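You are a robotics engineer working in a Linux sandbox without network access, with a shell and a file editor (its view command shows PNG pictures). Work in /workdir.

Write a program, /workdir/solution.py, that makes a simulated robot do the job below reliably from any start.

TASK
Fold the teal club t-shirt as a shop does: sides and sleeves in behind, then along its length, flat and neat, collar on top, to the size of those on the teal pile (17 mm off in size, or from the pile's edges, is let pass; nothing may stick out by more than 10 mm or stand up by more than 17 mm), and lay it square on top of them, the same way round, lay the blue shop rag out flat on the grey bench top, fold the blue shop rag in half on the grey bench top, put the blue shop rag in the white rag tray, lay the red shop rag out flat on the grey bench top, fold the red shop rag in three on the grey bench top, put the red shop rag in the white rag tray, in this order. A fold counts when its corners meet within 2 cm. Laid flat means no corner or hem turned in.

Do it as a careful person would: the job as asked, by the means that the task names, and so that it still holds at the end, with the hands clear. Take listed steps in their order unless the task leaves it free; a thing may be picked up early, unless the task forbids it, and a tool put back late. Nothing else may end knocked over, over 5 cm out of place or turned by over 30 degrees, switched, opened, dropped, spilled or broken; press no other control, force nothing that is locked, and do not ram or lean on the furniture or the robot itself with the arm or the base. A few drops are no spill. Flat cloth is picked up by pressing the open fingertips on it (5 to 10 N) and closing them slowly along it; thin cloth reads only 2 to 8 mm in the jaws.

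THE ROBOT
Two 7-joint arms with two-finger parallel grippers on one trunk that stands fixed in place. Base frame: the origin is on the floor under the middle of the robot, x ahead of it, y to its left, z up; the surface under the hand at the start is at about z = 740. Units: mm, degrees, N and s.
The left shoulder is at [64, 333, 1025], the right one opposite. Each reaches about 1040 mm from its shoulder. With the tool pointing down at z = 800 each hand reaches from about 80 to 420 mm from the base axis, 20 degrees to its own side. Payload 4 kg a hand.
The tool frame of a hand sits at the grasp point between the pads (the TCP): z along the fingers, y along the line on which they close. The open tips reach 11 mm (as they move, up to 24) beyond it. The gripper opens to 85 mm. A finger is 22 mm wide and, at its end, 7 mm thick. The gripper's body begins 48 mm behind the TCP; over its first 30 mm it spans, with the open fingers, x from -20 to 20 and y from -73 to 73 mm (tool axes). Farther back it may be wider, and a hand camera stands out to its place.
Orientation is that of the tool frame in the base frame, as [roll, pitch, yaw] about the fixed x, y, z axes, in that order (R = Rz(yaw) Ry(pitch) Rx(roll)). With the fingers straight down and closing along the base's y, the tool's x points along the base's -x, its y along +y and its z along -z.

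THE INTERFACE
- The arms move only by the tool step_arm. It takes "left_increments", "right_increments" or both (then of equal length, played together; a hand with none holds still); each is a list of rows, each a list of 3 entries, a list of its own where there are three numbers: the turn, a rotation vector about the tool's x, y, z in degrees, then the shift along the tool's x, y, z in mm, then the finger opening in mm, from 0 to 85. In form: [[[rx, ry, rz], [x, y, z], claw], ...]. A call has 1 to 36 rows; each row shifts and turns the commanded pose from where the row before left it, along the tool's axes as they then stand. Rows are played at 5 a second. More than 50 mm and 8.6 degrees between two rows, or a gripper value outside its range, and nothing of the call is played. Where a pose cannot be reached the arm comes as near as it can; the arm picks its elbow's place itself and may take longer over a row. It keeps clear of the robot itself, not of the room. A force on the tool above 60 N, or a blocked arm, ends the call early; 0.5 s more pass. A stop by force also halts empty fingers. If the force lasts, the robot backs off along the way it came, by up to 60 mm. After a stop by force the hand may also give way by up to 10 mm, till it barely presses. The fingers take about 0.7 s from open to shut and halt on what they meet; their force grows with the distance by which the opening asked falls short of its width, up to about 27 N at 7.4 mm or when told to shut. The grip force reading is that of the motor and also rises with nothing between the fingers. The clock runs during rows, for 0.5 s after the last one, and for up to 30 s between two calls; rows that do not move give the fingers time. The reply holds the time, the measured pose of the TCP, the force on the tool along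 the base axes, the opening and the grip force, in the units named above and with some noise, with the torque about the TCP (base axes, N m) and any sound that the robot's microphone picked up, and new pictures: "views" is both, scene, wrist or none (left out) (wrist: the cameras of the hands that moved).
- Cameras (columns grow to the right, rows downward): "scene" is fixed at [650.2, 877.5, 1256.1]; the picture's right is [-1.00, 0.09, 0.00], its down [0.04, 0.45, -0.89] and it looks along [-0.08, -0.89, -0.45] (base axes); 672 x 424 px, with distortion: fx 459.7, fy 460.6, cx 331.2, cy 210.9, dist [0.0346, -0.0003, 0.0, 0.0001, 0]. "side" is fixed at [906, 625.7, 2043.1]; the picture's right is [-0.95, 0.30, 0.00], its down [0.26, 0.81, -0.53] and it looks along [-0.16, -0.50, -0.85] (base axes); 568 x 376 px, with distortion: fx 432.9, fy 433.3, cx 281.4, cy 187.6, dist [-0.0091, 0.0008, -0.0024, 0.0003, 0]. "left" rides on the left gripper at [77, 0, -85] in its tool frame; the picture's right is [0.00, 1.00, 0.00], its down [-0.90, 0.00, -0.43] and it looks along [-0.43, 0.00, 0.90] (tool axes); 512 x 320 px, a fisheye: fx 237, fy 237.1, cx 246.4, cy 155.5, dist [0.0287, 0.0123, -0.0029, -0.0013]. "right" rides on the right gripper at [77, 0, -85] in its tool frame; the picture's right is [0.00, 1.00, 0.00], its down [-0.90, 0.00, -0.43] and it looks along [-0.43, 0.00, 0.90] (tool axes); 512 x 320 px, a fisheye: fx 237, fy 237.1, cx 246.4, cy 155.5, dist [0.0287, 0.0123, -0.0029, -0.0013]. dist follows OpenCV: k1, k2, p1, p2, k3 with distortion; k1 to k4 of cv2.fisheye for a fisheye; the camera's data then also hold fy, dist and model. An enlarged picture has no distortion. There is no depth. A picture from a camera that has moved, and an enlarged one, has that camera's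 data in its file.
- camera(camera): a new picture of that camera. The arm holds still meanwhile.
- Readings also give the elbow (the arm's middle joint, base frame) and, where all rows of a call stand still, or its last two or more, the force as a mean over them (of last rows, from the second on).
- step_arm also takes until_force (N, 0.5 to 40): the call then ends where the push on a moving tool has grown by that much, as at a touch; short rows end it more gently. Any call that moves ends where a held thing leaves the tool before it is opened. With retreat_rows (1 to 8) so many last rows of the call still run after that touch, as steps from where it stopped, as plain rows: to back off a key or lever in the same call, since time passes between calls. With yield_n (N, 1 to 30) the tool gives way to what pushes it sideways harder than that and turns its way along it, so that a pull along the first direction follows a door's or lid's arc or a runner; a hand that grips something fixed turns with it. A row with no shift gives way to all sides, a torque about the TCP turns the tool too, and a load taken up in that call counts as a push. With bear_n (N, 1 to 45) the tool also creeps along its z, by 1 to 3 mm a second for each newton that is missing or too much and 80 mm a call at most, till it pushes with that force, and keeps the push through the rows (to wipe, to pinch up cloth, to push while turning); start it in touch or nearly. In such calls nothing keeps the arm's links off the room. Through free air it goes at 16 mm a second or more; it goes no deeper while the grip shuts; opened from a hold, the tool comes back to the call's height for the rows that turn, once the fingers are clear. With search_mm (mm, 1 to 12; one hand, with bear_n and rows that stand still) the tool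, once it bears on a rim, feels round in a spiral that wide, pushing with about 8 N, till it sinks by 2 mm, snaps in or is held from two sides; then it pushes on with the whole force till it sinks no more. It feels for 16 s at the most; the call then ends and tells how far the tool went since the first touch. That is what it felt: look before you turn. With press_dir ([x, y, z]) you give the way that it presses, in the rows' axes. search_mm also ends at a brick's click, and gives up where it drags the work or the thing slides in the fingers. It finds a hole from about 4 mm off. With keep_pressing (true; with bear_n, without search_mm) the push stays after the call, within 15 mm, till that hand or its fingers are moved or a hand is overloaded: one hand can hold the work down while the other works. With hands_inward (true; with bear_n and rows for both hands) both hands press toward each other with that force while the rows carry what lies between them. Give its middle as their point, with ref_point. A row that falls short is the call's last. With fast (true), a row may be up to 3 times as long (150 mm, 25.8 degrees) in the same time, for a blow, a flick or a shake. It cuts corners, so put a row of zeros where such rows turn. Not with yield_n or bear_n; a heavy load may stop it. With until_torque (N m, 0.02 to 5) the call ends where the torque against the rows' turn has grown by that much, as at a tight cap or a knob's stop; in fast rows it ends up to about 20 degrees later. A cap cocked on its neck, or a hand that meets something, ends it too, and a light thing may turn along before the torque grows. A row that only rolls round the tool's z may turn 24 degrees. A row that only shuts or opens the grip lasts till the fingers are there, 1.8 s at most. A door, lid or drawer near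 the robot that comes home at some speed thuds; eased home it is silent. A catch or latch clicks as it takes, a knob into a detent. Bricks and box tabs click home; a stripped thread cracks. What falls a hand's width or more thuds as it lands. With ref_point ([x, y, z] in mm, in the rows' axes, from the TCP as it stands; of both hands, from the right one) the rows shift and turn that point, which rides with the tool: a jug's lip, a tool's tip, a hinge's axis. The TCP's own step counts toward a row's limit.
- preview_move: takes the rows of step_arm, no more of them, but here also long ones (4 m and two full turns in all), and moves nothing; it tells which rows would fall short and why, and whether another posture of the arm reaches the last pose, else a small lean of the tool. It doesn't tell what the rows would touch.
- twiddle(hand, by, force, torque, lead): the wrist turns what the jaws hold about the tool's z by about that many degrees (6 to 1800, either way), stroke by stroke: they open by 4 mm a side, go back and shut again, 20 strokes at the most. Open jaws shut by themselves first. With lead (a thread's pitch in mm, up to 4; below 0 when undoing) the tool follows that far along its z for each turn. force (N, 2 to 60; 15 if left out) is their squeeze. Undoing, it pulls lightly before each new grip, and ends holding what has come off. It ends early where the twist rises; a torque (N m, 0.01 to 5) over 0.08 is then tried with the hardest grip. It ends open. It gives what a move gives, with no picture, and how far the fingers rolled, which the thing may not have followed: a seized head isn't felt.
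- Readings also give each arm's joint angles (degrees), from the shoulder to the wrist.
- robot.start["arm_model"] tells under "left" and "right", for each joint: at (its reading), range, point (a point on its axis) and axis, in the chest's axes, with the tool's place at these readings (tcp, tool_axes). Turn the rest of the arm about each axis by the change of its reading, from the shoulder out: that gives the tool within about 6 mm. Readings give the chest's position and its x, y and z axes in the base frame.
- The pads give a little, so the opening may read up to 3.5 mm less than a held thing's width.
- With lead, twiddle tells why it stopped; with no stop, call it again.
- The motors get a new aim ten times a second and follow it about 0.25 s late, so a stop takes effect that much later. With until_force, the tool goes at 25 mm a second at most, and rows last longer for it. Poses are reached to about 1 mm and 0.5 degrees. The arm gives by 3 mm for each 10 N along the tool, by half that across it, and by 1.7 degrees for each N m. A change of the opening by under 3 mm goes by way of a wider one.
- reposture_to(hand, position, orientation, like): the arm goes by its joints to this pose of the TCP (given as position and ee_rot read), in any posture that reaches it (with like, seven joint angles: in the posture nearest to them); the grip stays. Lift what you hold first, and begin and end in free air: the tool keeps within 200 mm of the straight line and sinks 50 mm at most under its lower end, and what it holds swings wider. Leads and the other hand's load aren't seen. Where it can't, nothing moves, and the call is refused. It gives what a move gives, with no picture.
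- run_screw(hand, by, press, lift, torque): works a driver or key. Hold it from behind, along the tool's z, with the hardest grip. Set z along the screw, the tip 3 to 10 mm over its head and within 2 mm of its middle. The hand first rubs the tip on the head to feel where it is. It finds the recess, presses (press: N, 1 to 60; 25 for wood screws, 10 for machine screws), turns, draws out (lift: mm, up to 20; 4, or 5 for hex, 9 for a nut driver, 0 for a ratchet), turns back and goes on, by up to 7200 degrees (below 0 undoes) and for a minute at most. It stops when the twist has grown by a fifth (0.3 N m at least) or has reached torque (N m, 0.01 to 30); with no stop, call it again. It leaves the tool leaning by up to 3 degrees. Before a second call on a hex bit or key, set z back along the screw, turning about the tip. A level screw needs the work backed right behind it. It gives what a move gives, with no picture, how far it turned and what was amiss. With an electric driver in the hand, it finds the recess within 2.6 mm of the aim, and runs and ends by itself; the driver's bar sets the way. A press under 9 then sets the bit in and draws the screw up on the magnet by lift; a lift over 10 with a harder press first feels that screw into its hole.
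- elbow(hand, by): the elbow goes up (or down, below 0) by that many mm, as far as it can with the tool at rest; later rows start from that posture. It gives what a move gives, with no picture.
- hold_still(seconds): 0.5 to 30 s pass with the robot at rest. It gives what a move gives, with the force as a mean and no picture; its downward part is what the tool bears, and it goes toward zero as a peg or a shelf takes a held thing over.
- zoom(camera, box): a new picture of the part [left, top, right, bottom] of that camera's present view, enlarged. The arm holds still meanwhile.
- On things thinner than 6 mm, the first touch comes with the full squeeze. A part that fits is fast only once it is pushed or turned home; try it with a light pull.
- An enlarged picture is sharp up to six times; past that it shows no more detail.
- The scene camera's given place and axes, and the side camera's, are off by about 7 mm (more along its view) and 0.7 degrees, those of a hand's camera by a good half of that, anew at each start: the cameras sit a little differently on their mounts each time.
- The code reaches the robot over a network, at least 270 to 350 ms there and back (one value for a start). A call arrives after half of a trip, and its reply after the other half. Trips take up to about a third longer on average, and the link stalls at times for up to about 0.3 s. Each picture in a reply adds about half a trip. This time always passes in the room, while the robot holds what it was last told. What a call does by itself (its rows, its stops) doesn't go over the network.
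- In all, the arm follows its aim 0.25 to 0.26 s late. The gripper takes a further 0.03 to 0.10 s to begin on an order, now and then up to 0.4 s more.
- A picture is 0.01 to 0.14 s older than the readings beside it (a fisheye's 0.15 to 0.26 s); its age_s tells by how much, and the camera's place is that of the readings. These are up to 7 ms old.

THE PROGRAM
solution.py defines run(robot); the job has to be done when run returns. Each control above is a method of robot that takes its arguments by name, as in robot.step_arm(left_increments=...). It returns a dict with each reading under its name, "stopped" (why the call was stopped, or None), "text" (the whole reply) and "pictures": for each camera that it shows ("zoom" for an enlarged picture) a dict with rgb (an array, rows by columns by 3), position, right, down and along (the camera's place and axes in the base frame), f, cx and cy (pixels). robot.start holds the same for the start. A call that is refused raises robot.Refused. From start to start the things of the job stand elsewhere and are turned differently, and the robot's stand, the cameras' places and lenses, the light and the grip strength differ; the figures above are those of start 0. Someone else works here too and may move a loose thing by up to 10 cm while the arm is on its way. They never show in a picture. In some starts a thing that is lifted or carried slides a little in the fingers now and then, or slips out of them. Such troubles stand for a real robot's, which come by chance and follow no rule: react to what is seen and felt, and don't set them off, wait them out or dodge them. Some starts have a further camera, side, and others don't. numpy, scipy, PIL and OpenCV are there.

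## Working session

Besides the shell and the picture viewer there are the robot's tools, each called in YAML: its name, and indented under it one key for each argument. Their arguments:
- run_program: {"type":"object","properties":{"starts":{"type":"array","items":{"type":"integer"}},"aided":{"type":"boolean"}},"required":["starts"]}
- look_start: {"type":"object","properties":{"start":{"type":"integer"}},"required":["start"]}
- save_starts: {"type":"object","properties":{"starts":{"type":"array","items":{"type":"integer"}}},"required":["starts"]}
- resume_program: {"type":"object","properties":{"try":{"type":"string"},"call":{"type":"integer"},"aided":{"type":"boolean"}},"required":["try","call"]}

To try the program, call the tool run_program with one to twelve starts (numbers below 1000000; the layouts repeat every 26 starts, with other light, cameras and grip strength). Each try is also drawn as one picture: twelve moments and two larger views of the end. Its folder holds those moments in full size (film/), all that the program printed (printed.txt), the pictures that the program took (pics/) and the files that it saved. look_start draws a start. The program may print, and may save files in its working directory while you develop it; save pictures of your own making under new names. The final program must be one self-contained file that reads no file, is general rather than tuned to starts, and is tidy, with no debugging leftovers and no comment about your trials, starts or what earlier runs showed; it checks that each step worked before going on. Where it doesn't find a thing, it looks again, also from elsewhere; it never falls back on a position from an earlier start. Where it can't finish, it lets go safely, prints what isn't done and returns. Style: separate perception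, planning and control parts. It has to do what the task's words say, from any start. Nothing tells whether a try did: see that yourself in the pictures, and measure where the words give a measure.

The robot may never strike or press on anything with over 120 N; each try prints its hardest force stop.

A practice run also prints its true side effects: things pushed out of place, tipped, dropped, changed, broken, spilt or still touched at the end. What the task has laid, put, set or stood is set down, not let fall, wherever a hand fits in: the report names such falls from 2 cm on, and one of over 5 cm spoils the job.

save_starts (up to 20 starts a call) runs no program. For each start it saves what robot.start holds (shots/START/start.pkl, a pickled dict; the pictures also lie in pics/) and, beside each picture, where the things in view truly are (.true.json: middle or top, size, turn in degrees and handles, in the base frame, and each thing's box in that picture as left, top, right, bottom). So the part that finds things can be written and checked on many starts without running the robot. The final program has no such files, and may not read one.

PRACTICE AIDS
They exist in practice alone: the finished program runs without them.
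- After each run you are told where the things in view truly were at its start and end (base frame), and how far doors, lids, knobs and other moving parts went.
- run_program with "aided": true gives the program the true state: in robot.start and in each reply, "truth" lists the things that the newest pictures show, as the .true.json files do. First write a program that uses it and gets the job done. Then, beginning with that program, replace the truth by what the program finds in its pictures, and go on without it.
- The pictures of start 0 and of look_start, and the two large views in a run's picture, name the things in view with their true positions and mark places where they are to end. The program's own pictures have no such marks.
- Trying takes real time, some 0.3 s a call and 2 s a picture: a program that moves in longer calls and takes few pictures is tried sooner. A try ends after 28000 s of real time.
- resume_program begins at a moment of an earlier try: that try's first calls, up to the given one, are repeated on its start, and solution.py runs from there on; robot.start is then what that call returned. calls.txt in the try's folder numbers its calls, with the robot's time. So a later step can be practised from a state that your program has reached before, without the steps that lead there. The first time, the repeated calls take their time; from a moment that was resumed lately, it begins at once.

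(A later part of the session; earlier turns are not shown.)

```bash
cd /workdir; cat src/j_moves.py; cat exp/e24.py exp/e26.py; cat tools/b.sh
```

```text
# ======================================================================================
# The job
# ======================================================================================

def outline_points(polygon, step=40.0):
    """Points along a polygon's sides."""
    return np.concatenate([np.linspace(a, b, 1 + int(length(b - a) / step), endpoint=False)
                           for a, b in zip(polygon, np.roll(polygon, -1, 0))])


def cover_points(polygon):
    """Points along a polygon's sides, and a few within."""
    rim = outline_points(polygon)
    return np.concatenate([rim, (rim[::3] + rim.mean(0)) / 2])


def within_reach(place):
    return np.clip(place, (270, -420), (790, 560))


class Worker:
    """The moves that the job is made of. Each returns where the cloth should then lie."""

    def __init__(self, robot):
        self.room = Room()
        self.body = Body(robot, self.room)
        self.eyes = Eyes(self.body)
        self.fingers = Fingers(self.body)

    def holds(self, move):
        if move.finger_gap(self.room) < 4:
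            return None
        return plan_holds(self.body.arms, self.body.resting(), self.room, move.grips, move.stops)

    def cost(self, moves):
        """What the first of these moves that the arms allow would cost them; infinite if there is none."""
        return next((holds[0].cost + 60 * rank for rank, holds in enumerate(map(self.holds, moves)) if holds), math.inf)

    def take(self, name, moves):
        """Pinches the cloth for the first of these moves that the arms allow."""
        for move in moves:
            holds = self.holds(move)
            if holds:
                hook('plan', name, move.grips, holds, move.stops)
                with contextlib.suppress(NoWay):
                    self.fingers.pinch(holds)
                    return holds, move
        raise NoWay(f"the hands cannot {name}")

    def move(self, name, moves):
        holds, move = self.take(name, moves)
        self.fingers.carry(holds, move.spanning(self.fingers.span()) if move.slack else move.stops, first=True)
        self.fingers.let_go(holds, move)
        return move.result

    def smooth(self, tip, outward):
        """Strokes a corner of a cloth outward."""
        grip = Grip(tip - 9 * outward, outward, 62, 0, play=20)
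        holds = self.holds(Move([grip], [Stop(grip.spot, BENCH + 50)], outward, 0))
        if holds:
            hook('plan', 'iron', [grip], holds, holds[0].stops)
            self.fingers.smooth(holds[0], [(-31, opening) for opening in range(8, 63, 6)])

    def pat(self, spots, floor):
        """Pats a cloth flat at these spots."""
        stops = [Stop(spot, floor + height) for spot in spots for height in (47, V['plow'], V['plow'], 47)]
        holds = self.holds(Move([Grip(spots[0], (0, 1), 2, 0, play=60, floor=floor + 45)], stops, (0, 1), 0))
        if holds:
            hook('plan', 'pat', [holds[0].grip], holds, stops)
            self.fingers.pat(holds[0], stops)

    def draw_out(self, cloth, shape, grips, hang, home, bearings):
        """Lifts a cloth by the first of these grips that a hand can take, and lays it down drawn out long."""
        footprint = cover_points(np.array([(0, 30), (0, -30), (-hang / 2, -110), (-hang, -80), (-hang, 80), (-hang / 2, 110)]))

        def bother(places, bearing):
            return 0.3 * np.linalg.norm(places - direction(bearing) * hang / 2 - home, axis=1)

        def moves():
            placings = list(itertools.islice(self.room.placings(cloth, footprint, bearings, bother), 8))
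            for some in (placings[:4], placings[4:]):
                for grip, (end, bearing, _) in itertools.product(grips, some):
                    above = within_reach(end - direction(bearing) * (hang + V['drag1']))
                    stops = hang_stops([grip], shape.centre, hang + grip.floor - BENCH, above[None], 0)
                    stops += lay_stops(end[None], bearing, length(end - above), 0)
                    yield Move([grip], stops, direction(bearing), 20, result=(end + rotated(footprint, bearing), end))

        return self.move(f"draw the {CLOTHS[cloth]} out", moves())

    def lay_out(self, cloth, shape, grips, footprint, home, lead=None, wanted=None, targets=None, span=None, unroll=False, most=None):
        """Lifts a cloth by two grips, draws it taut and lays it down with the grips ahead.

        The footprint is the cloth as it should lie behind the grips. lead is the way that the cloth
        must go, as it lies now, for the right face to come up, and wanted is the best bearing.
        targets, if given, are the only places and bearings to choose from.
        """
        hang, middle = -footprint[:, 0].min(), (footprint.min(0) + footprint.max(0)) / 2
        gap = grips[0].held - grips[1].held
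        line, span, footprint = unit(gap), span or length(gap), cover_points(footprint)

        def turn_for(bearing):
            if lead is None:
                return wrap(bearing - heading(left_of(line)), 180)
            return wrap(bearing - heading(left_of(line) * np.sign(left_of(line) @ lead)))

        def crosses(bearing):
            apart = [rotated(gap, turn)[1] for turn in np.linspace(0, turn_for(bearing), 9)]
            return min(apart) < -115 and max(apart) > 115

        def bother(places, bearing):
            behind = places - direction(bearing) * (hang + 20)
            askew = abs(wrap(bearing, 180)) * 0.8 if wanted is None else abs(wrap(bearing - wanted)) * 1.5
            return (0.3 * np.linalg.norm(places + rotated(middle, bearing) - home, axis=1) + askew
                    + 0.6 * np.linalg.norm(behind - within_reach(behind), axis=1)
                    + 0.6 * np.linalg.norm(places - np.clip(places, (300, -300), (680, 330)), axis=1)
                    + 4 * max(abs(turn_for(bearing)) - 100, 0) + 1000 * crosses(bearing))

        def planned(end, bearing, width):
            turn, way = turn_for(bearing), direction(bearing)
            above = within_reach(end - way * (hang + V['drag2']))
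            apart = np.outer((0.5, -0.5), rotated(line, turn))
            stops = hang_stops(grips, shape.centre, hang + grips[0].floor - BENCH, above + apart * min(span - 8, length(gap) + 30), turn)
            stops += [Stop(above + apart * width, stops[-1].heights, turn)]
            stops += lay_stops(end + apart * width, bearing, length(end - above), turn)
            return Move(grips, stops, [unit(way + side) for side in apart], V['uforth'] if unroll else V['wipe'], unroll, (end, bearing))

        if not self.holds(Move(grips, [Stop([grip.held for grip in grips], PILE_TOP + 60)], line, 0)):
            targets = []
        elif targets is None:
            targets = itertools.islice(self.room.placings(cloth, footprint, range(0, 360, 15), bother), 10)
        holds, move = self.take(f"lay the {CLOTHS[cloth]} out", (
            planned(end, bearing, span) for end, bearing, *_ in targets if abs(turn_for(bearing)) < 135 and not crosses(bearing)))
        end, bearing = move.result
        self.fingers.carry(holds, move.stops[:-3], first=True)
        width = self.fingers.stretch(holds, most or span + 70) - V['slack']
        hook('span', span, width)
        move = planned(end, bearing, width)
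        self.fingers.carry(holds, move.stops[-3:])
        self.fingers.let_go(holds, move)
        return end + rotated(footprint, bearing)


class Work:
    """Takes a cloth through its steps: flat, folded, put away. Where one goes wrong, it starts over.

    Once the robot's clock has passed until, a flawed step is let stand and reported instead.
    """

    GRACE = 200.0

    def __init__(self, worker, cloth, until):
        self.worker, self.eyes, self.room = worker, worker.eyes, worker.room
        self.cloth, self.name, self.until = cloth, CLOTHS[cloth], until
        self.expected, self.held, self.kinds, self.flaws = None, None, [], []

    def late(self, grace=0.0):
        return self.worker.body.clock() > self.until + grace

    def do(self):
        """Tells what is not done."""
        while not self.late(self.GRACE):
            self.flaws = []
            try:
                self.put_away(*self.fold(*self.flatten()))
                return self.flaws
            except Trouble as trouble:
                self.kinds = []
                self.recover(trouble)
        return [f"the {self.name} is not folded and put away"]

    def recover(self, trouble):
        hook('trouble', trouble)
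        self.worker.fingers.put_down()
        self.expected = None
        if isinstance(trouble, Untidy):
            self.attempt(trouble.undo)
        elif isinstance(trouble, NoWay):
            self.attempt(lambda: self.open(self.look()))

    def attempt(self, move, *arguments):
        """Makes a move that may fail without harm."""
        try:
            move(*arguments)
        except Trouble as trouble:
            hook('trouble', trouble)
            self.worker.fingers.put_down()
            self.expected = None
            self.kinds.append("slip")

    def require(self, good, flaw, undo):
        if not good and not self.late():
            raise Untidy(flaw, undo)
        self.flaws += [flaw] * (not good)

    def look(self):
        return self.eyes.look(self.cloth, self.expected)

    def open(self, shape):
        """One move toward having the cloth flat: the first lay with two hands that can be made, else a draw with one."""
        for kind, lay in self.lays(shape):
            with contextlib.suppress(NoWay):
                hook('kind', kind)
                self.expected = self.worker.lay_out(self.cloth, shape, home=self.HOME, **lay)
                self.kinds.append(kind)
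                return
        hook('kind', 'draw')
        self.draw(shape, self.draw_grips(shape) + top_grips(self.room, shape.middle))

    def draw(self, shape, grips):
        self.expected, self.held = self.worker.draw_out(self.cloth, shape, grips, self.HANG, self.HOME + (30, 0), self.BEARINGS)
        self.kinds.append("draw")

    def taking_up(self, shape, spot):
        """The move that undoes a fold by lifting the cloth at a spot."""
        return lambda: (hook('kind', 'undo'), self.draw(shape, top_grips(self.room, spot) + top_grips(self.room, shape.middle)))
def main(J,start):
    J.eyes.survey();R=D['R'];b=RagWork(J,'blue',2,1150)
    for w in (ShirtWork(J,700),b,RagWork(J,'red',3,1500,b)): log('VAR',w.cloth);log('DONE',w.do(),R.t)
def worst(J,W,box,order):
    t=D['R'].truth[NAMES[W.cloth]];P=np.array(t['own_corners'],float);C=box.local(P[:,:2])[order]
    if W.layers==2: return np.array([length(C[0]-C[2]),length(C[1]-C[3])])
    sg=-np.sign(C[:2,0].mean());E=np.c_[sg*C[:,0]+45,136-np.abs(C[:,1])];E[2:,0]=90-E[2:,0];return np.linalg.norm(E,axis=1)
def main(J,start):
    k=int(open('/workdir/exp/count').read());open('/workdir/exp/count','w').write(str(k+1))
    S=eval(open('/workdir/exp/spec.txt').read().split('\n')[k]);R=D['R'];print(S);log('SPEC',S)
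    survey(J,'s8');RagWork.ways_to_fold=(lambda f:lambda s,sh:(setattr(J,'cost',lambda m:0),f(s,sh))[1])(RagWork.ways_to_fold)
    n=S.pop('n',2);reps=S.pop('reps',3);W=RagWork(J,'blue',n,-1);film=S.pop('film',0);snap=S.pop('snap',0);tray=S.pop('tray',0);V['snap']=S.pop('fsnap',0);seq=S.pop('seq',[{}])
    V.update(S);V['laid0']=None
    shape=J.eyes.look('blue',np.array([[370,0],[660,0],[660,280],[370,280.]]));P0=np.array(R.truth[NAMES['blue']]['own_corners'],float);b0=shape.box((1,0))
    log('VAR F%d'%n);shape,box=W.fold(shape);L0=Box(b0.centre,box.axis,b0.size).local(P0[:,:2]);order=np.lexsort((L0[:,1]>0,L0[:,0]>0))
    print('fold',worst(J,W,box,order),box.size,R.t)
    for i in range(reps):
        V.update(film=film>i,snap=snap>i);log('VAR T%d.%d'%(n,i));V.update(seq[min(i,len(seq)-1)])
        to=J.room.tray if tray and i==reps-1 else Box(np.array([540.,120]),left_of(direction(10*(-1)**i)),(330,400))
        try: goal=J.move('put',W.ways_to_tray(shape.edge,box,to))
        except Trouble as e: print('TROUBLE',e);log('TROUBLE',e);J.fingers.put_down();return
        shape=J.eyes.look('blue',goal.outline(),z=BENCH+5);box=shape.box(goal.axis);hook('box',box,box.overhang(shape.rim),shape.inside(box.outline()))
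        w=worst(J,W,box,order);print('T',i,w,box.size,'off',goal.local(box.centre),'h',R.truth[NAMES['blue']]['top_z']-740,R.t,D['w'][-2:])
        if w.max()>30: return
#!/bin/bash
cd /workdir; cat src/[a-y]_*.py src/dev_starts.py src/z_dev.py exp/$1.py > solution.py
```

```bash
cd /workdir; cat src/h_ctl.py
```

```text
# ======================================================================================
# Control
# ======================================================================================

class Slip(Trouble):
    """The fingers did not get the cloth, or lost it."""


class Miss(Slip):
    """A pinch that has to be exact did not take; the cloth has not been lifted."""


class Body:
    """Moves the arms along poses, after checking the way against the joints and the room."""

    CALL_ROWS = 36
    CLEAR = BENCH + 150

    def __init__(self, robot, room):
        self.robot, self.room = robot, room
        chest = np.array(robot.start["chest position"], float)
        self.arms = {h: Arm(robot.start["arm_model"][h], chest) for h in HANDS}
        self.reply = dict(robot.start)
        self.opening = {h: min(85.0, self.width(h)) for h in HANDS}

    def resting(self):
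        """The balls of each arm at its resting place."""
        return {h: self.arms[h].balls(self.posture(h, self.rest(h))) for h in HANDS}

    def note(self, reply):
        self.reply.update(reply)
        return reply

    def clock(self):
        return float(self.reply["t"])

    def joints(self, hand):
        return np.array(self.reply[hand + "_joint angles"], float)

    def pose(self, hand):
        return self.arms[hand].pose_of(np.array(self.reply[hand + "_position"], float),
                                       self.reply[hand + "_ee_rot"], self.joints(hand))

    def tip(self, hand):
        pose = self.pose(hand)
        return pose[:3] + tool_axes(pose) @ fingertips(self.width(hand))

    def width(self, hand):
        return float(self.reply[hand + "_width"])

    def picture(self, hand):
        return self.note(self.robot.camera(camera=hand))["pictures"][hand]

    def enlarged(self, hand, box):
        return self.note(self.robot.zoom(camera=hand, box=[int(v) for v in box]))["pictures"]["zoom"]

    def passable(self, ways, twist=360.0):
        """Whether these ways can be gone; an arm that is too near to something may not come nearer."""
        now = {h: self.arms[h].balls(self.joints(h))[None] for h in HANDS}
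        balls = dict(now)
        for hand, rows in in_step({h: self.pose(h) for h in ways}, ways, 55).items():
            traced = self.arms[hand].trace(self.joints(hand), rows, twist)
            if traced is None or self.room.arm_gap(traced[1]) < min(0, self.room.arm_gap(now[hand])) - 4:
                return False
            balls[hand] = traced[1]
        return arms_apart(*balls.values()) > min(0, arms_apart(*now.values())) - 4

    def swing_gap(self, steps):
        """The least gap that is left when the arms go by their joints, one after the other, to these postures."""
        joints, gaps = {h: self.joints(h) for h in HANDS}, [0.0]
        for hand, _, posture in steps:
            balls, other = self.arms[hand].sweep(joints[hand], posture), self.arms[OTHER[hand]].balls(joints[OTHER[hand]])
            gaps += [self.room.arm_gap(balls) - min(0, self.room.arm_gap(balls[0])), balls[:, -1, 2].min() - BENCH - 85,
                     arms_apart(balls, other) - min(0, arms_apart(balls[0], other))]
            joints[hand] = posture
        return min(gaps)

    def swing(self, targets):
        """Brings the arms by their joints to poses and postures, if need be by way of their resting places."""
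        ends, plans = {h: (h, *targets[h]) for h in HANDS}, []
        for across, counts in ((400.0, (0, 1, 2)), (170.0, (1, 2))):
            rests = {h: (h, self.rest(h, across=across), self.posture(h, self.rest(h, across=across))) for h in HANDS}
            plans += [[rests[h] for h in first] + [ends[h] for h in order]
                      for count in counts for first in itertools.permutations(HANDS, count) for order in (HANDS, HANDS[::-1])]
        for steps in plans:
            if self.swing_gap(steps) < -6:
                continue
            try:
                for hand, pose, posture in steps:
                    if np.abs(posture - self.joints(hand)).max() > 3:
                        angles = Rotation.from_matrix(tool_axes(pose)).as_euler("xyz", degrees=True)
                        self.note(self.robot.reposture_to(hand=hand, position=pose[:3].tolist(),
                                                          orientation=angles.tolist(), like=posture.tolist()))
            except self.robot.Refused:
                continue
            if all(length(self.pose(h)[:3] - targets[h][0][:3]) < 20 for h in HANDS):
                return True
        return False

    def posture(self, hand, pose):
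        """Joint angles for a pose that keep the arm clear of the room."""
        arm = self.arms[hand]
        for swivel in (0, 35, -35, 70, -70):
            joints = arm.natural(pose, swivel)
            if joints is not None and self.room.arm_gap(arm.balls(joints)) > 0:
                return joints
        raise NoWay("the arm finds no posture there")

    def play(self, rows, openings=None, **options):
        """Plays rows of poses; openings gives a hand one opening, or one for each row. Tells why it stopped early."""
        count = len(next(iter(rows.values())))
        claws = {h: np.broadcast_to((openings or {}).get(h, self.opening[h]), count) for h in rows}
        for first in range(0, count, self.CALL_ROWS):
            calls = {}
            for h in rows:
                last, steps = self.pose(h) if first == 0 else rows[h][first - 1], []
                for pose, claw in list(zip(rows[h], claws[h]))[first:first + self.CALL_ROWS]:
                    axes = tool_axes(last)
                    turn = np.degrees(turn_vector(axes.T @ tool_axes(pose)))
                    steps.append([turn.round(3).tolist(), (axes.T @ (pose[:3] - last[:3])).round(3).tolist(),
                                  round(float(claw), 2)])
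                    last = pose
                calls[h + "_increments"] = steps
                self.opening[h] = steps[-1][2]
            try:
                stopped = self.note(self.robot.step_arm(**calls, **options))["stopped"]
            except self.robot.Refused as refusal:
                stopped = str(refusal) or "a move was refused"
            if stopped:
                return stopped
        return None

    def follow(self, ways, pace=45.0, openings=None, **options):
        """Goes through the poses on straight lines."""
        return self.play(in_step({h: self.pose(h) for h in ways}, ways, pace), openings, **options)

    def go(self, ways, pace=45.0, openings=None, within=12.0):
        """Follows ways, and checks that their end was reached."""
        stopped = self.follow(ways, pace, openings)
        if stopped or any(length(self.pose(h)[:3] - ways[h][-1][:3]) > within for h in ways):
            raise Trouble(stopped or "an arm fell short")

    def above(self, hand, pose):
        """A pose over this one, clear of everything on the bench."""
        return pose if pose[2] >= self.CLEAR else self.arms[hand].posed((*pose[:2], self.CLEAR), pose[3], pose[4:])

    def aside(self, hand, poses, by):
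        """A hand's pose drawn back toward its resting place and away from the other hand."""
        pose = poses[hand]
        way = self.rest(hand)[:2] - pose[:2]
        return shifted(pose, unit(unit(way) + 0.7 * unit(pose[:2] - poses[OTHER[hand]][:2])) * min(by, length(way) + 40))

    def rest(self, hand, yaw=None, across=400.0):
        """The hand's resting place, turned as nearly to a yaw as is easy."""
        place = (390.0, max(SIDE[hand] * across, self.room.right + 150), 1080.0)
        middle = self.arms[hand].mid_yaw(place)
        return self.arms[hand].posed(place, middle if yaw is None else np.clip(yaw, middle - 90, middle + 90))

    def travel(self, goals, openings, then=None, postures=None, retry=True):
        """Brings the empty hands to goals, in postures from which they can go on through then.

        postures are known to allow that. A hand without a goal goes out of the way.
        """
        goals = {h: goals[h] if h in goals else self.rest(h, self.pose(h)[3]) for h in HANDS}
        highs = {h: self.above(h, goals[h]) for h in HANDS}
        rises = {h: [self.above(h, self.pose(h))] for h in HANDS}
        steps = len(next(iter(then.values()))) if then else 0
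        onward = {h: [goals[h]] + (then or {}).get(h, [goals[h]] * steps) for h in HANDS}
        if self.passable({h: rises[h] + [highs[h]] + onward[h] for h in HANDS}, 100 if retry else 360):
            self.go({h: rises[h] + [highs[h], goals[h]] for h in HANDS}, openings=openings)
            return
        if any(self.pose(h)[2] < self.CLEAR - 5 for h in HANDS):
            self.follow(rises)
            parting = {h: [self.aside(h, {k: self.pose(k) for k in HANDS}, 130)] for h in HANDS}
            if arms_apart(*(self.arms[h].balls(self.joints(h)) for h in HANDS)) < 60 and self.passable(parting):
                self.follow(parting)
        if self.swing_in(goals, highs, postures or {}, openings):
            return
        if not retry:
            raise NoWay("the hands cannot get there")
        self.withdraw()
        self.travel(goals, openings, then, postures, retry=False)

    def swing_in(self, goals, highs, postures, openings):
        """Swings the arms to waiting places and goes on to the goals, with both hands at once or one by one."""
        for spreads in sorted(itertools.product((0, 130, 260, 390), repeat=2), key=sum):
            targets, balls = {}, {}
            for hand, spread in zip(HANDS, spreads):
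                start = goals[hand] if hand in postures else highs[hand]
                known = postures[hand] if hand in postures else self.posture(hand, start)
                wait = self.aside(hand, highs, spread)
                traced = self.arms[hand].trace(known, [*np.linspace(start, highs[hand], 4), *np.linspace(highs[hand], wait, 6)])
                if traced and self.room.arm_gap(traced[1]) > -6:
                    targets[hand], balls[hand] = (wait, traced[0]), traced[1]
            if len(targets) < 2:
                continue
            orders = [[HANDS]] * bool(arms_apart(*balls.values()) > -8)
            orders += [[(a,), (b,)] for a, b in itertools.permutations(HANDS)
                       if min(arms_apart(balls[a], balls[b][-1]), arms_apart(balls[a][0], balls[b]) + 18) > 10]
            if orders and self.swing(targets):
                for hands in orders[0]:
                    self.go({h: [highs[h], goals[h]] for h in hands}, openings=openings)
                return True
        return False

    def withdraw(self):
        """Raises the elbows and takes the hands to their resting places on straight lines, as far as they can go."""
        for hand in 2 * HANDS:
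            if np.abs(self.joints(hand)[[0, 2]]).max() > 100:
                with contextlib.suppress(self.robot.Refused):
                    self.note(self.robot.elbow(hand=hand, by=150))
            pose = self.pose(hand)
            way = {hand: [self.above(hand, pose), self.rest(hand, pose[3])]}
            if length(pose[:3] - way[hand][-1][:3]) > 40 and self.passable(way):
                self.follow(way)


class Fingers:
    """Pinches cloth, carries it and lets it go."""

    EMPTY = 0.6

    def __init__(self, body):
        self.body = body

    @staticmethod
    def ways(holds, stops):
        return {hold.hand: [hold.pose(stop) for stop in stops] for hold in holds}

    def pinch(self, holds):
        """Takes the grips, in postures that allow the stops to come; a hand that gets nothing tries again, wider."""
        body = self.body
        body.travel({hold.hand: hold.pinch for hold in holds}, {hold.hand: hold.grip.opening for hold in holds},
                    {hold.hand: hold.way for hold in holds}, {hold.hand: hold.posture for hold in holds})
        hook('hover', holds)
        self.shut(holds)
        for wider in (8, 14):
            empty = [hold for hold in holds if body.width(hold.hand) < (hold.grip.least if wider == 8 else self.EMPTY)]
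            if empty:
                hook('again', [(hold.hand, body.width(hold.hand)) for hold in empty])
                if not empty[0].grip.retry:
                    raise Miss("the fingers did not get the fold")
                again = {hold.hand: hold.pinch for hold in empty}
                body.follow({h: [shifted(body.pose(h), up=20)] for h in again})
                body.go({h: [shifted(pose, up=up) for up in (12, 12, 12, 0)] for h, pose in again.items()},
                        openings={hold.hand: hold.grip.opening + wider for hold in empty})
                self.shut(empty)
        hook('pinched', holds)
        self.check(holds)

    def shut(self, holds):
        """Presses the open fingertips on the cloth and closes them along it."""
        body, sink = self.body, 5.0
        shares = np.array([1] * 4 + [*np.linspace(1, 0, V['n'] + 1)[1:], 0])
        for _ in range(3):
            rows, openings = {}, {}
            for hold in holds:
                pose, width = body.pose(hold.hand), body.width(hold.hand)
                slide = hold.grip.slide * width / hold.grip.opening
                rows[hold.hand] = [shifted(pose, (1 - share) * slide + (0.3 * (k % 2), 0), -sink * min(k + 1, 2) / 2)
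                                   for k, share in enumerate(shares)]
                openings[hold.hand] = shares * max(width, 0) * (width > 8)
            if not body.play(rows, openings, bear_n=holds[0].grip.press):
                break
            shares, sink = shares[2:], 0.0

    def check(self, holds):
        if any(self.body.width(hold.hand) < self.EMPTY for hold in holds):
            raise Slip("the fingers are empty")

    def carry(self, holds, stops, first=False):
        """Takes the held cloth through stops; where the arms cannot lean as planned at the end, they stay upright."""
        body = self.body
        ways, paces = self.ways(holds, stops), [stop.pace for stop in stops]
        if first:
            ways, paces = {h: [shifted(body.pose(h), up=16)] + way for h, way in ways.items()}, [16] + paces
        try:
            body.go(ways, paces, within=30)
        except Trouble:
            last = stops[-1]
            if not last.lean.any() or any(length(body.tip(hold.hand)[:2] - last.places[hold.index]) > 70 for hold in holds):
                raise
            hook('upright')
            body.go(self.ways(holds, [Stop(last.places, last.heights, last.turn, over=last.over)]), 15, within=30)
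        finally:
            self.check(holds)

    def stretch(self, holds, most):
        """Draws the hands apart till the cloth is taut, and tells how far apart they then are."""
        body = self.body
        a, b = (body.tip(hold.hand)[:2] for hold in holds)
        apart = unit(a - b) * max(most - length(a - b), 10) / 2
        body.follow({hold.hand: [shifted(body.pose(hold.hand), sign * apart)] for hold, sign in zip(holds, (1, -1))},
                    pace=5, until_force=V['taut'])
        self.check(holds)
        return self.span()

    def span(self):
        return length((self.body.tip("left") - self.body.tip("right"))[:2])

    def let_go(self, holds, move):
        hook('laid', holds)
        (self.unroll if move.unroll else self.stroke)(holds, move)
        hook('released', holds)

    def stroke(self, holds, move):
        """Opens the fingers and strokes the edge of the cloth outward as they leave it."""
        body = self.body
        path = [(0, 0)] * 2 + [(move.stroke * k / 3, move.rise * k / 3) for k in (1, 2, 3)] * (move.stroke > 0)
        path += [(move.stroke, 16), (move.stroke, 56)]
        body.play({hold.hand: [shifted(body.pose(hold.hand), out * way, up) for out, up in path]
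                   for hold, way in zip(holds, move.ways)},
                  {hold.hand: max(move.opening, body.width(hold.hand) + 17) for hold in holds})

    def unroll(self, holds, move):
        """Sets the fingers down, draws the cloth back with the inner one till its edge lies flat, and forward again."""
        body = self.body
        rows, openings = {}, {}
        for hold, way in zip(holds, move.ways):
            pose, out = body.pose(hold.hand), rotated(hold.grip.outward, move.stops[-1].turn)
            jaws = unit(tool_axes(pose)[:2, 1])
            jaws *= np.sign(jaws @ out)
            back = -move.back * out
            path = [(np.array([0.3 * (k % 2), 0]), 0) for k in range(3)]
            path += [(back * k / 5, move.opening * k / 5) for k in range(1, 6)]
            path += [(back + (move.stroke * way - back) * k / 5, move.opening) for k in range(6)]
            rows[hold.hand] = [shifted(pose, inner + jaws * opening / 2, -2) for inner, opening in path]
            openings[hold.hand] = np.array([opening for _, opening in path], float)
        if body.play(rows, openings, bear_n=V['kpress']):
            body.play({h: [body.pose(h)] * 3 for h in rows}, dict.fromkeys(rows, move.opening))
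        body.follow({h: [shifted(body.pose(h), up=45)] for h in rows})

    def smooth(self, hold, path):
        """Presses the fingertips along a path: places of the inner finger, outward from the grip's spot, and openings."""
        body, hand, grip, axes = self.body, hold.hand, hold.grip, tool_axes(hold.pinch)
        jaws = unit(axes[:2, 1]) * np.sign(axes[:2, 1] @ grip.outward)

        def pose(inner, opening, height):
            shift = axes @ (fingertips(grip.opening) - fingertips(opening))
            return shifted(hold.pinch, shift[:2] + jaws * (inner + opening / 2), shift[2] + height - Stance.HOVER)

        path = [path[0]] * 3 + [*path, path[-1]]
        body.travel({hand: pose(*path[0], 35)}, {hand: path[0][1]}, {hand: [pose(*path[0], 5)]}, {hand: hold.posture})
        body.go({hand: [pose(*path[0], 5)]})
        body.play({hand: [shifted(pose(*step, 0), (0.3 * (k % 2), 0)) for k, step in enumerate(path)]},
                  {hand: [opening for _, opening in path]}, bear_n=V['ipress'])
        body.follow({hand: [shifted(body.pose(hand), up=45)]})

    def pat(self, hold, stops):
        """Takes the shut fingers through stops."""
        self.body.travel({hold.hand: hold.pinch}, {hold.hand: 2}, {hold.hand: hold.way}, {hold.hand: hold.posture})
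        self.body.go(self.ways([hold], stops), 48)

    def put_down(self):
        """Lowers whatever the hands still hold, over the middle of the bench if they can, and opens them."""
        body, room = self.body, self.body.room
        shut = [h for h in HANDS if body.opening[h] < 1]
        full = [h for h in shut if body.width(h) > self.EMPTY]
        if not shut:
            return
        tips = {h: body.tip(h) for h in shut}
        if full and max(tips[h][2] for h in full) > BENCH + 60:
            middle = np.mean([tips[h][:2] for h in full], axis=0)
            for share in (1, 0.5, 0):
                shift, ways = share * (np.clip(middle, (480, -60), (620, 160)) - middle), {}
                for h, tip in tips.items():
                    place = tip[:2] + shift
                    near = min(box.distance(place) for box in (room.pile, room.tray)) < 50
                    low = (PILE_TOP + 15 if near else BENCH + 20) + 130 * (h not in full)
                    ways[h] = [body.arms[h].posed((*place, z), body.pose(h)[3], point=fingertips()) for z in (tip[2], low)]
                if body.passable(ways):
                    body.follow(ways)
                    break
        body.play({h: [shifted(body.pose(h), up=up) for up in (0, 0, 15, 45)] for h in shut}, dict.fromkeys(shut, 34))
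```

```bash
cd /workdir; for s in 4 10 13 17 20 22; do echo == $s; grep -n -E "PLAN (put the t|fold the hem)|^BOX|^PILE|DONE|TROUBLE" runs/069_start$s/log.txt | cut -c1-250 | awk '/DONE/{print; exit} {print}'; done; cat tools/t_sh.py | head -30
```

```text
== 4
177:BOX [515.3  79.1] 117.2 [426.3 177.8] [11.9  3.2]
178:PLAN fold the hem up #107 r [ 555. -142.] [207.  27.  14.] -> [375. 208.] [207.  17. -21.] l [660. -58.] [207.  -0.   0.] -> [504. 245.] [207.   1. -37.]
193:BOX [462.7 179.7] 123.9 [218.9 189.2] [1.9 2.2]
197:PLAN put the t-shirt on the pile #121 l [574. 125.] [214.  -0.   0.] -> [331. 563.] [276.  27. -13.] r [472.  55.] [214.  25.  17.] -> [346. 440.] [276.  11.  19.]
213:PILE [{'name': 'folded club t-shirt', 'centre': [430.0, 521.0, 750.0], 'size': [189.0, 229.0, 21.0], 'yaw': -86.0, 'tilt': 0, 'foot_top_z': [738.0, 762.0]}]
214:BOX [419.3 508.9] 6.5 [229.1 196. ] [-114.   -99.7] [115.2  96.3] [418.5 510.4] 6.49352502822876 [214.1 179. ]
215:DONE [] 455.4
== 10
136:BOX [505.9 105.7] -95.4 [423.6 180.3] [10.3  3.3]
137:PLAN fold the hem up #81 l [592. 313.] [175.  -0.   0.] -> [555. -73.] [175.  10.  24.] r [460. 322.] [355.  15.  -1.] -> [424. -56.] [355.  19.  29.]
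150:BOX [494.6 -10.8] -91.0 [222.7 185.5] [1.6 3.9]
154:PLAN put the t-shirt on the pile #93 l [434. 101.] [179.  15.  -0.] -> [347. 609.] [ 83.  23. -19.] r [558.  99.] [179. -15.   0.] -> [333. 486.] [83.  6. 30.]
176:PILE [{'name': 'folded club t-shirt', 'centre': [430.0, 535.0, 750.0], 'size': [189.0, 229.0, 21.0], 'yaw': -100.0, 'tilt': 0, 'foot_top_z': [738.0, 762.0]}]
177:BOX [421.2 536.1] -7.0 [240.3 212. ] [-122.  -107.4] [118.3 104.7] [423.2 537.3] -7.009384155273438 [214.5 178.3]
178:TROUBLE the t-shirt does not lie square on the pile
400:BOX [511.  103.5] -91.2 [419. 188.] [13.3  6.9]
401:PLAN fold the hem up #235 l [581. 315.] [179.  -0.   0.] -> [573. -70.] [179.  10.  23.] r [449. 314.] [359.  15.  -0.] -> [442. -64.] [359.  17.  30.]
414:BOX [507.    2.4] -89.6 [220.6 196. ] [1.2 2.3]
418:PLAN put the t-shirt on the pile #247 l [444. 111.] [180.  30.   0.] -> [349. 609.] [ 83.  23. -19.] r [568. 112.] [180.   0.  -0.] -> [334. 486.] [83.  7. 30.]
436:PILE [{'name': 'folded club t-shirt', 'centre': [430.0, 535.0, 750.0], 'size': [189.0, 229.0, 21.0], 'yaw': -100.0, 'tilt': 0, 'foot_top_z': [738.0, 762.0]}]
437:BOX [422.7 545.2] -7.1 [240.5 223.2] [-121.7 -104. ] [118.7 119.2] [423.2 537.5] -7.066734313964845 [214.4 178.4]
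438:DONE ['the t-shirt does not lie square on the pile'] 953.9
== 13
137:BOX [513.7  31.8] 88.7 [428.  179.8] [10.6  5.9]
138:TROUBLE the hands cannot fold the hem up
307:BOX [518.   44.9] 86.7 [422.3 179.1] [12.7  7. ]
308:PLAN fold the hem up #184 r [ 440. -166.] [357.  15.  -1.] -> [462. 225.] [357.  25. -17.] l [ 571. -177.] [177.   0.   0.] -> [594. 221.] [177.  -2. -30.]
321:BOX [532.2 160. ] 91.4 [222.2 188.9] [1.1 3.3]
325:PLAN put the t-shirt on the pile #196 l [597.  51.] [181.  -0.   0.] -> [304. 522.] [287.  14.   0.] r [473.  48.] [181.  30.   1.] -> [341. 403.] [287.  14.  38.]
343:PILE [{'name': 'folded club t-shirt', 'centre': [409.0, 497.0, 750.0], 'size': [189.0, 229.0, 21.0], 'yaw': -75.0, 'tilt': 0, 'foot_top_z': [738.0, 762.0]}]
344:BOX [406.3 482.4] 17.4 [232.3 214. ] [-113.3 -113.1] [119.  100.8] [401.7 487.4] 17.409301757812496 [214.4 178.9]
345:DONE ['the t-shirt does not lie square on the pile'] 722.6
== 17
141:BOX [509.1  95.3] -149.4 [423.9 181.9] [14.3  5.5]
142:PLAN fold the hem up #87 r [724. 146.] [96. -4. 45.] -> [390. -52.] [146.  16.  27.] l [659. 260.] [301.   0.  -0.] -> [321.  61.] [301.  15.  26.]
157:BOX [424.7  39.3] -148.0 [216.5 188.4] [1.1 3.5]
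161:PLAN put the t-shirt on the pile #100 l [483. 149.] [302.   0.  -0.] -> [347. 565.] [275.  25.   2.] r [547.  42.] [122.  -0.   0.] -> [355. 441.] [95.  8. 24.]
177:PILE [{'name': 'folded club t-shirt', 'centre': [440.0, 517.0, 750.0], 'size': [189.0, 229.0, 21.0], 'yaw': -88.0, 'tilt': 0, 'foot_top_z': [738.0, 762.0]}]
178:BOX [432.7 506.1] 4.6 [230.8 196.1] [-113.1 -101.5] [117.7  94.5] [430.2 509.4] 4.6106486320495605 [214.8 178.9]
179:DONE [] 369.7
== 20
133:BOX [501.7  12.9] 118.6 [425.8 185.9] [12.1  3.6]
134:PLAN fold the hem up #79 r [ 546. -206.] [209.  40.  22.] -> [359. 137.] [209.  14. -26.] l [ 664. -147.] [184.  15.   1.] -> [473. 204.] [234. -14. -41.]
149:BOX [446.5 112.3] 121.4 [225.2 190.9] [2.  7.6]
153:PLAN put the t-shirt on the pile #93 l [556.  51.] [211.  -0.   0.] -> [391. 502.] [277.  22.   2.] r [452. -15.] [211.  26.  16.] -> [408. 380.] [277.  20.  35.]
169:PILE [{'name': 'folded club t-shirt', 'centre': [493.0, 458.0, 750.0], 'size': [189.0, 229.0, 21.0], 'yaw': -86.0, 'tilt': 0, 'foot_top_z': [738.0, 762.0]}]
170:BOX [482.3 453.2] 6.9 [227.8 210.8] [-114.1 -103.2] [113.7 107.6] [482.8 451. ] 6.897428035736084 [215.  179.2]
171:TROUBLE the t-shirt does not lie square on the pile
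304:BOX [515.3  26.9] 116.9 [423.5 180.8] [10.8  7. ]
305:PLAN fold the hem up #178 r [ 554. -194.] [207.  40.  20.] -> [378. 152.] [207.  14. -27.] l [ 670. -131.] [207.  13.   7.] -> [497. 208.] [207. -14. -42.]
316:BOX [452.3 135.6] 120.7 [217.4 193.3] [1.4 2.7]
320:PLAN put the t-shirt on the pile #188 l [561.  75.] [211.  -0.   0.] -> [394. 502.] [277.  27. -13.] r [455.  10.] [211.  26.  15.] -> [411. 379.] [277.  23.  19.]
336:PILE [{'name': 'folded club t-shirt', 'centre': [493.0, 458.0, 750.0], 'size': [189.0, 229.0, 21.0], 'yaw': -86.0, 'tilt': 0, 'foot_top_z': [738.0, 762.0]}]
337:BOX [486.5 449.2] 7.0 [236.1 207.8] [-114.9 -105.8] [121.2 102. ] [483.2 450.7] 7.009383678436279 [214.9 178.9]
338:DONE [] 696.1
== 22
135:BOX [514.2  22.2] 119.3 [426.2 179.4] [9.7 2.2]
136:PLAN fold the hem up #81 r [ 563. -199.] [209.  39.  22.] -> [370. 144.] [209.  15. -26.] l [ 668. -117.] [209.  13.   7.] -> [495. 191.] [209.   2. -36.]
138:TROUBLE stopped in row 17 (right hand): the arm was blocked; the commanded pose is now the measured one
308:BOX [507.1  11.3] 116.1 [423.5 179.2] [11.2  5.3]
309:PLAN fold the hem up #181 r [ 543. -211.] [206.  27.  13.] -> [370. 140.] [206.  13. -27.] l [ 659. -149.] [181.  15.   0.] -> [491. 194.] [231. -15. -42.]
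324:BOX [454.8 115.1] 121.7 [225.5 188.5] [4.3 8.9]
328:PLAN put the t-shirt on the pile #195 l [563.  58.] [212.  -0.   0.] -> [346. 546.] [267.  25.  -1.] r [463. -17.] [212.  26.  16.] -> [350. 422.] [267.  12.  31.]
344:PILE [{'name': 'folded club t-shirt', 'centre': [440.0, 479.0, 750.0], 'size': [189.0, 229.0, 21.0], 'yaw': -96.0, 'tilt': 0, 'foot_top_z': [738.0, 762.0]}]
345:BOX [426.9 488.6] -3.3 [237.  221.4] [-124.2 -101.8] [112.8 119.6] [432.2 479.4] -3.2572174072265625 [214.3 178.3]
346:DONE ['the t-shirt does not lie square on the pile'] 700.1
import sys,pickle,cv2,numpy as np
# t_sh.py cols scale run:start:n ...  (raw sights, contrast raised)
k=int(sys.argv[1]);sc=float(sys.argv[2]);I=[]
for a in sys.argv[3:]:
    r,s,n=a.split(':');d=pickle.load(open(f'/workdir/runs/{r}_start{s}/s{int(n):02d}.pkl','rb'));im=cv2.imdecode(d['colours'],1);m=np.unpackbits(d['mask'])[:im.shape[0]*im.shape[1]].reshape(im.shape[:2])>0
    g=np.median(im[m]);im=np.clip((im.astype(float)-0.35*g)*130/(0.65*g),0,255).astype(np.uint8)
    im=im[45:-45,45:-45];im=cv2.resize(im,None,fx=sc,fy=sc);cv2.putText(im,a,(3,14),0,0.5,(0,255,255));I.append(im)
R=[]
for i in range(0,len(I),k):
    H=max(x.shape[0] for x in I[i:i+k]);R.append(np.hstack([np.pad(x,((0,H-x.shape[0]+2),(0,2),(0,0))) for x in I[i:i+k]]))
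W=max(x.shape[1] for x in R);cv2.imwrite('/workdir/out/c.png',np.vstack([np.pad(x,((0,0),(0,W-x.shape[1]),(0,0))) for x in R]))
```

```bash
cd /workdir; for s in 4 10 13 17 20 22; do echo -n "$s: "; grep -n -B3 "^PILE" runs/069_start$s/log.txt | grep LOOK | awk '{printf "%s ", $2}'; echo; done
```

```text
4: 13 
10: 11 26 
13: 21 
17: 11 
20: 11 21 
22: 21 
```

```bash
cd /workdir; python3 tools/t_sh.py 4 1.3 069:10:10 069:10:11 069:10:25 069:10:26 069:13:20 069:13:21 069:22:20 069:22:21 069:20:10 069:20:11 069:17:10 069:17:11
```

```text
(no output)
```

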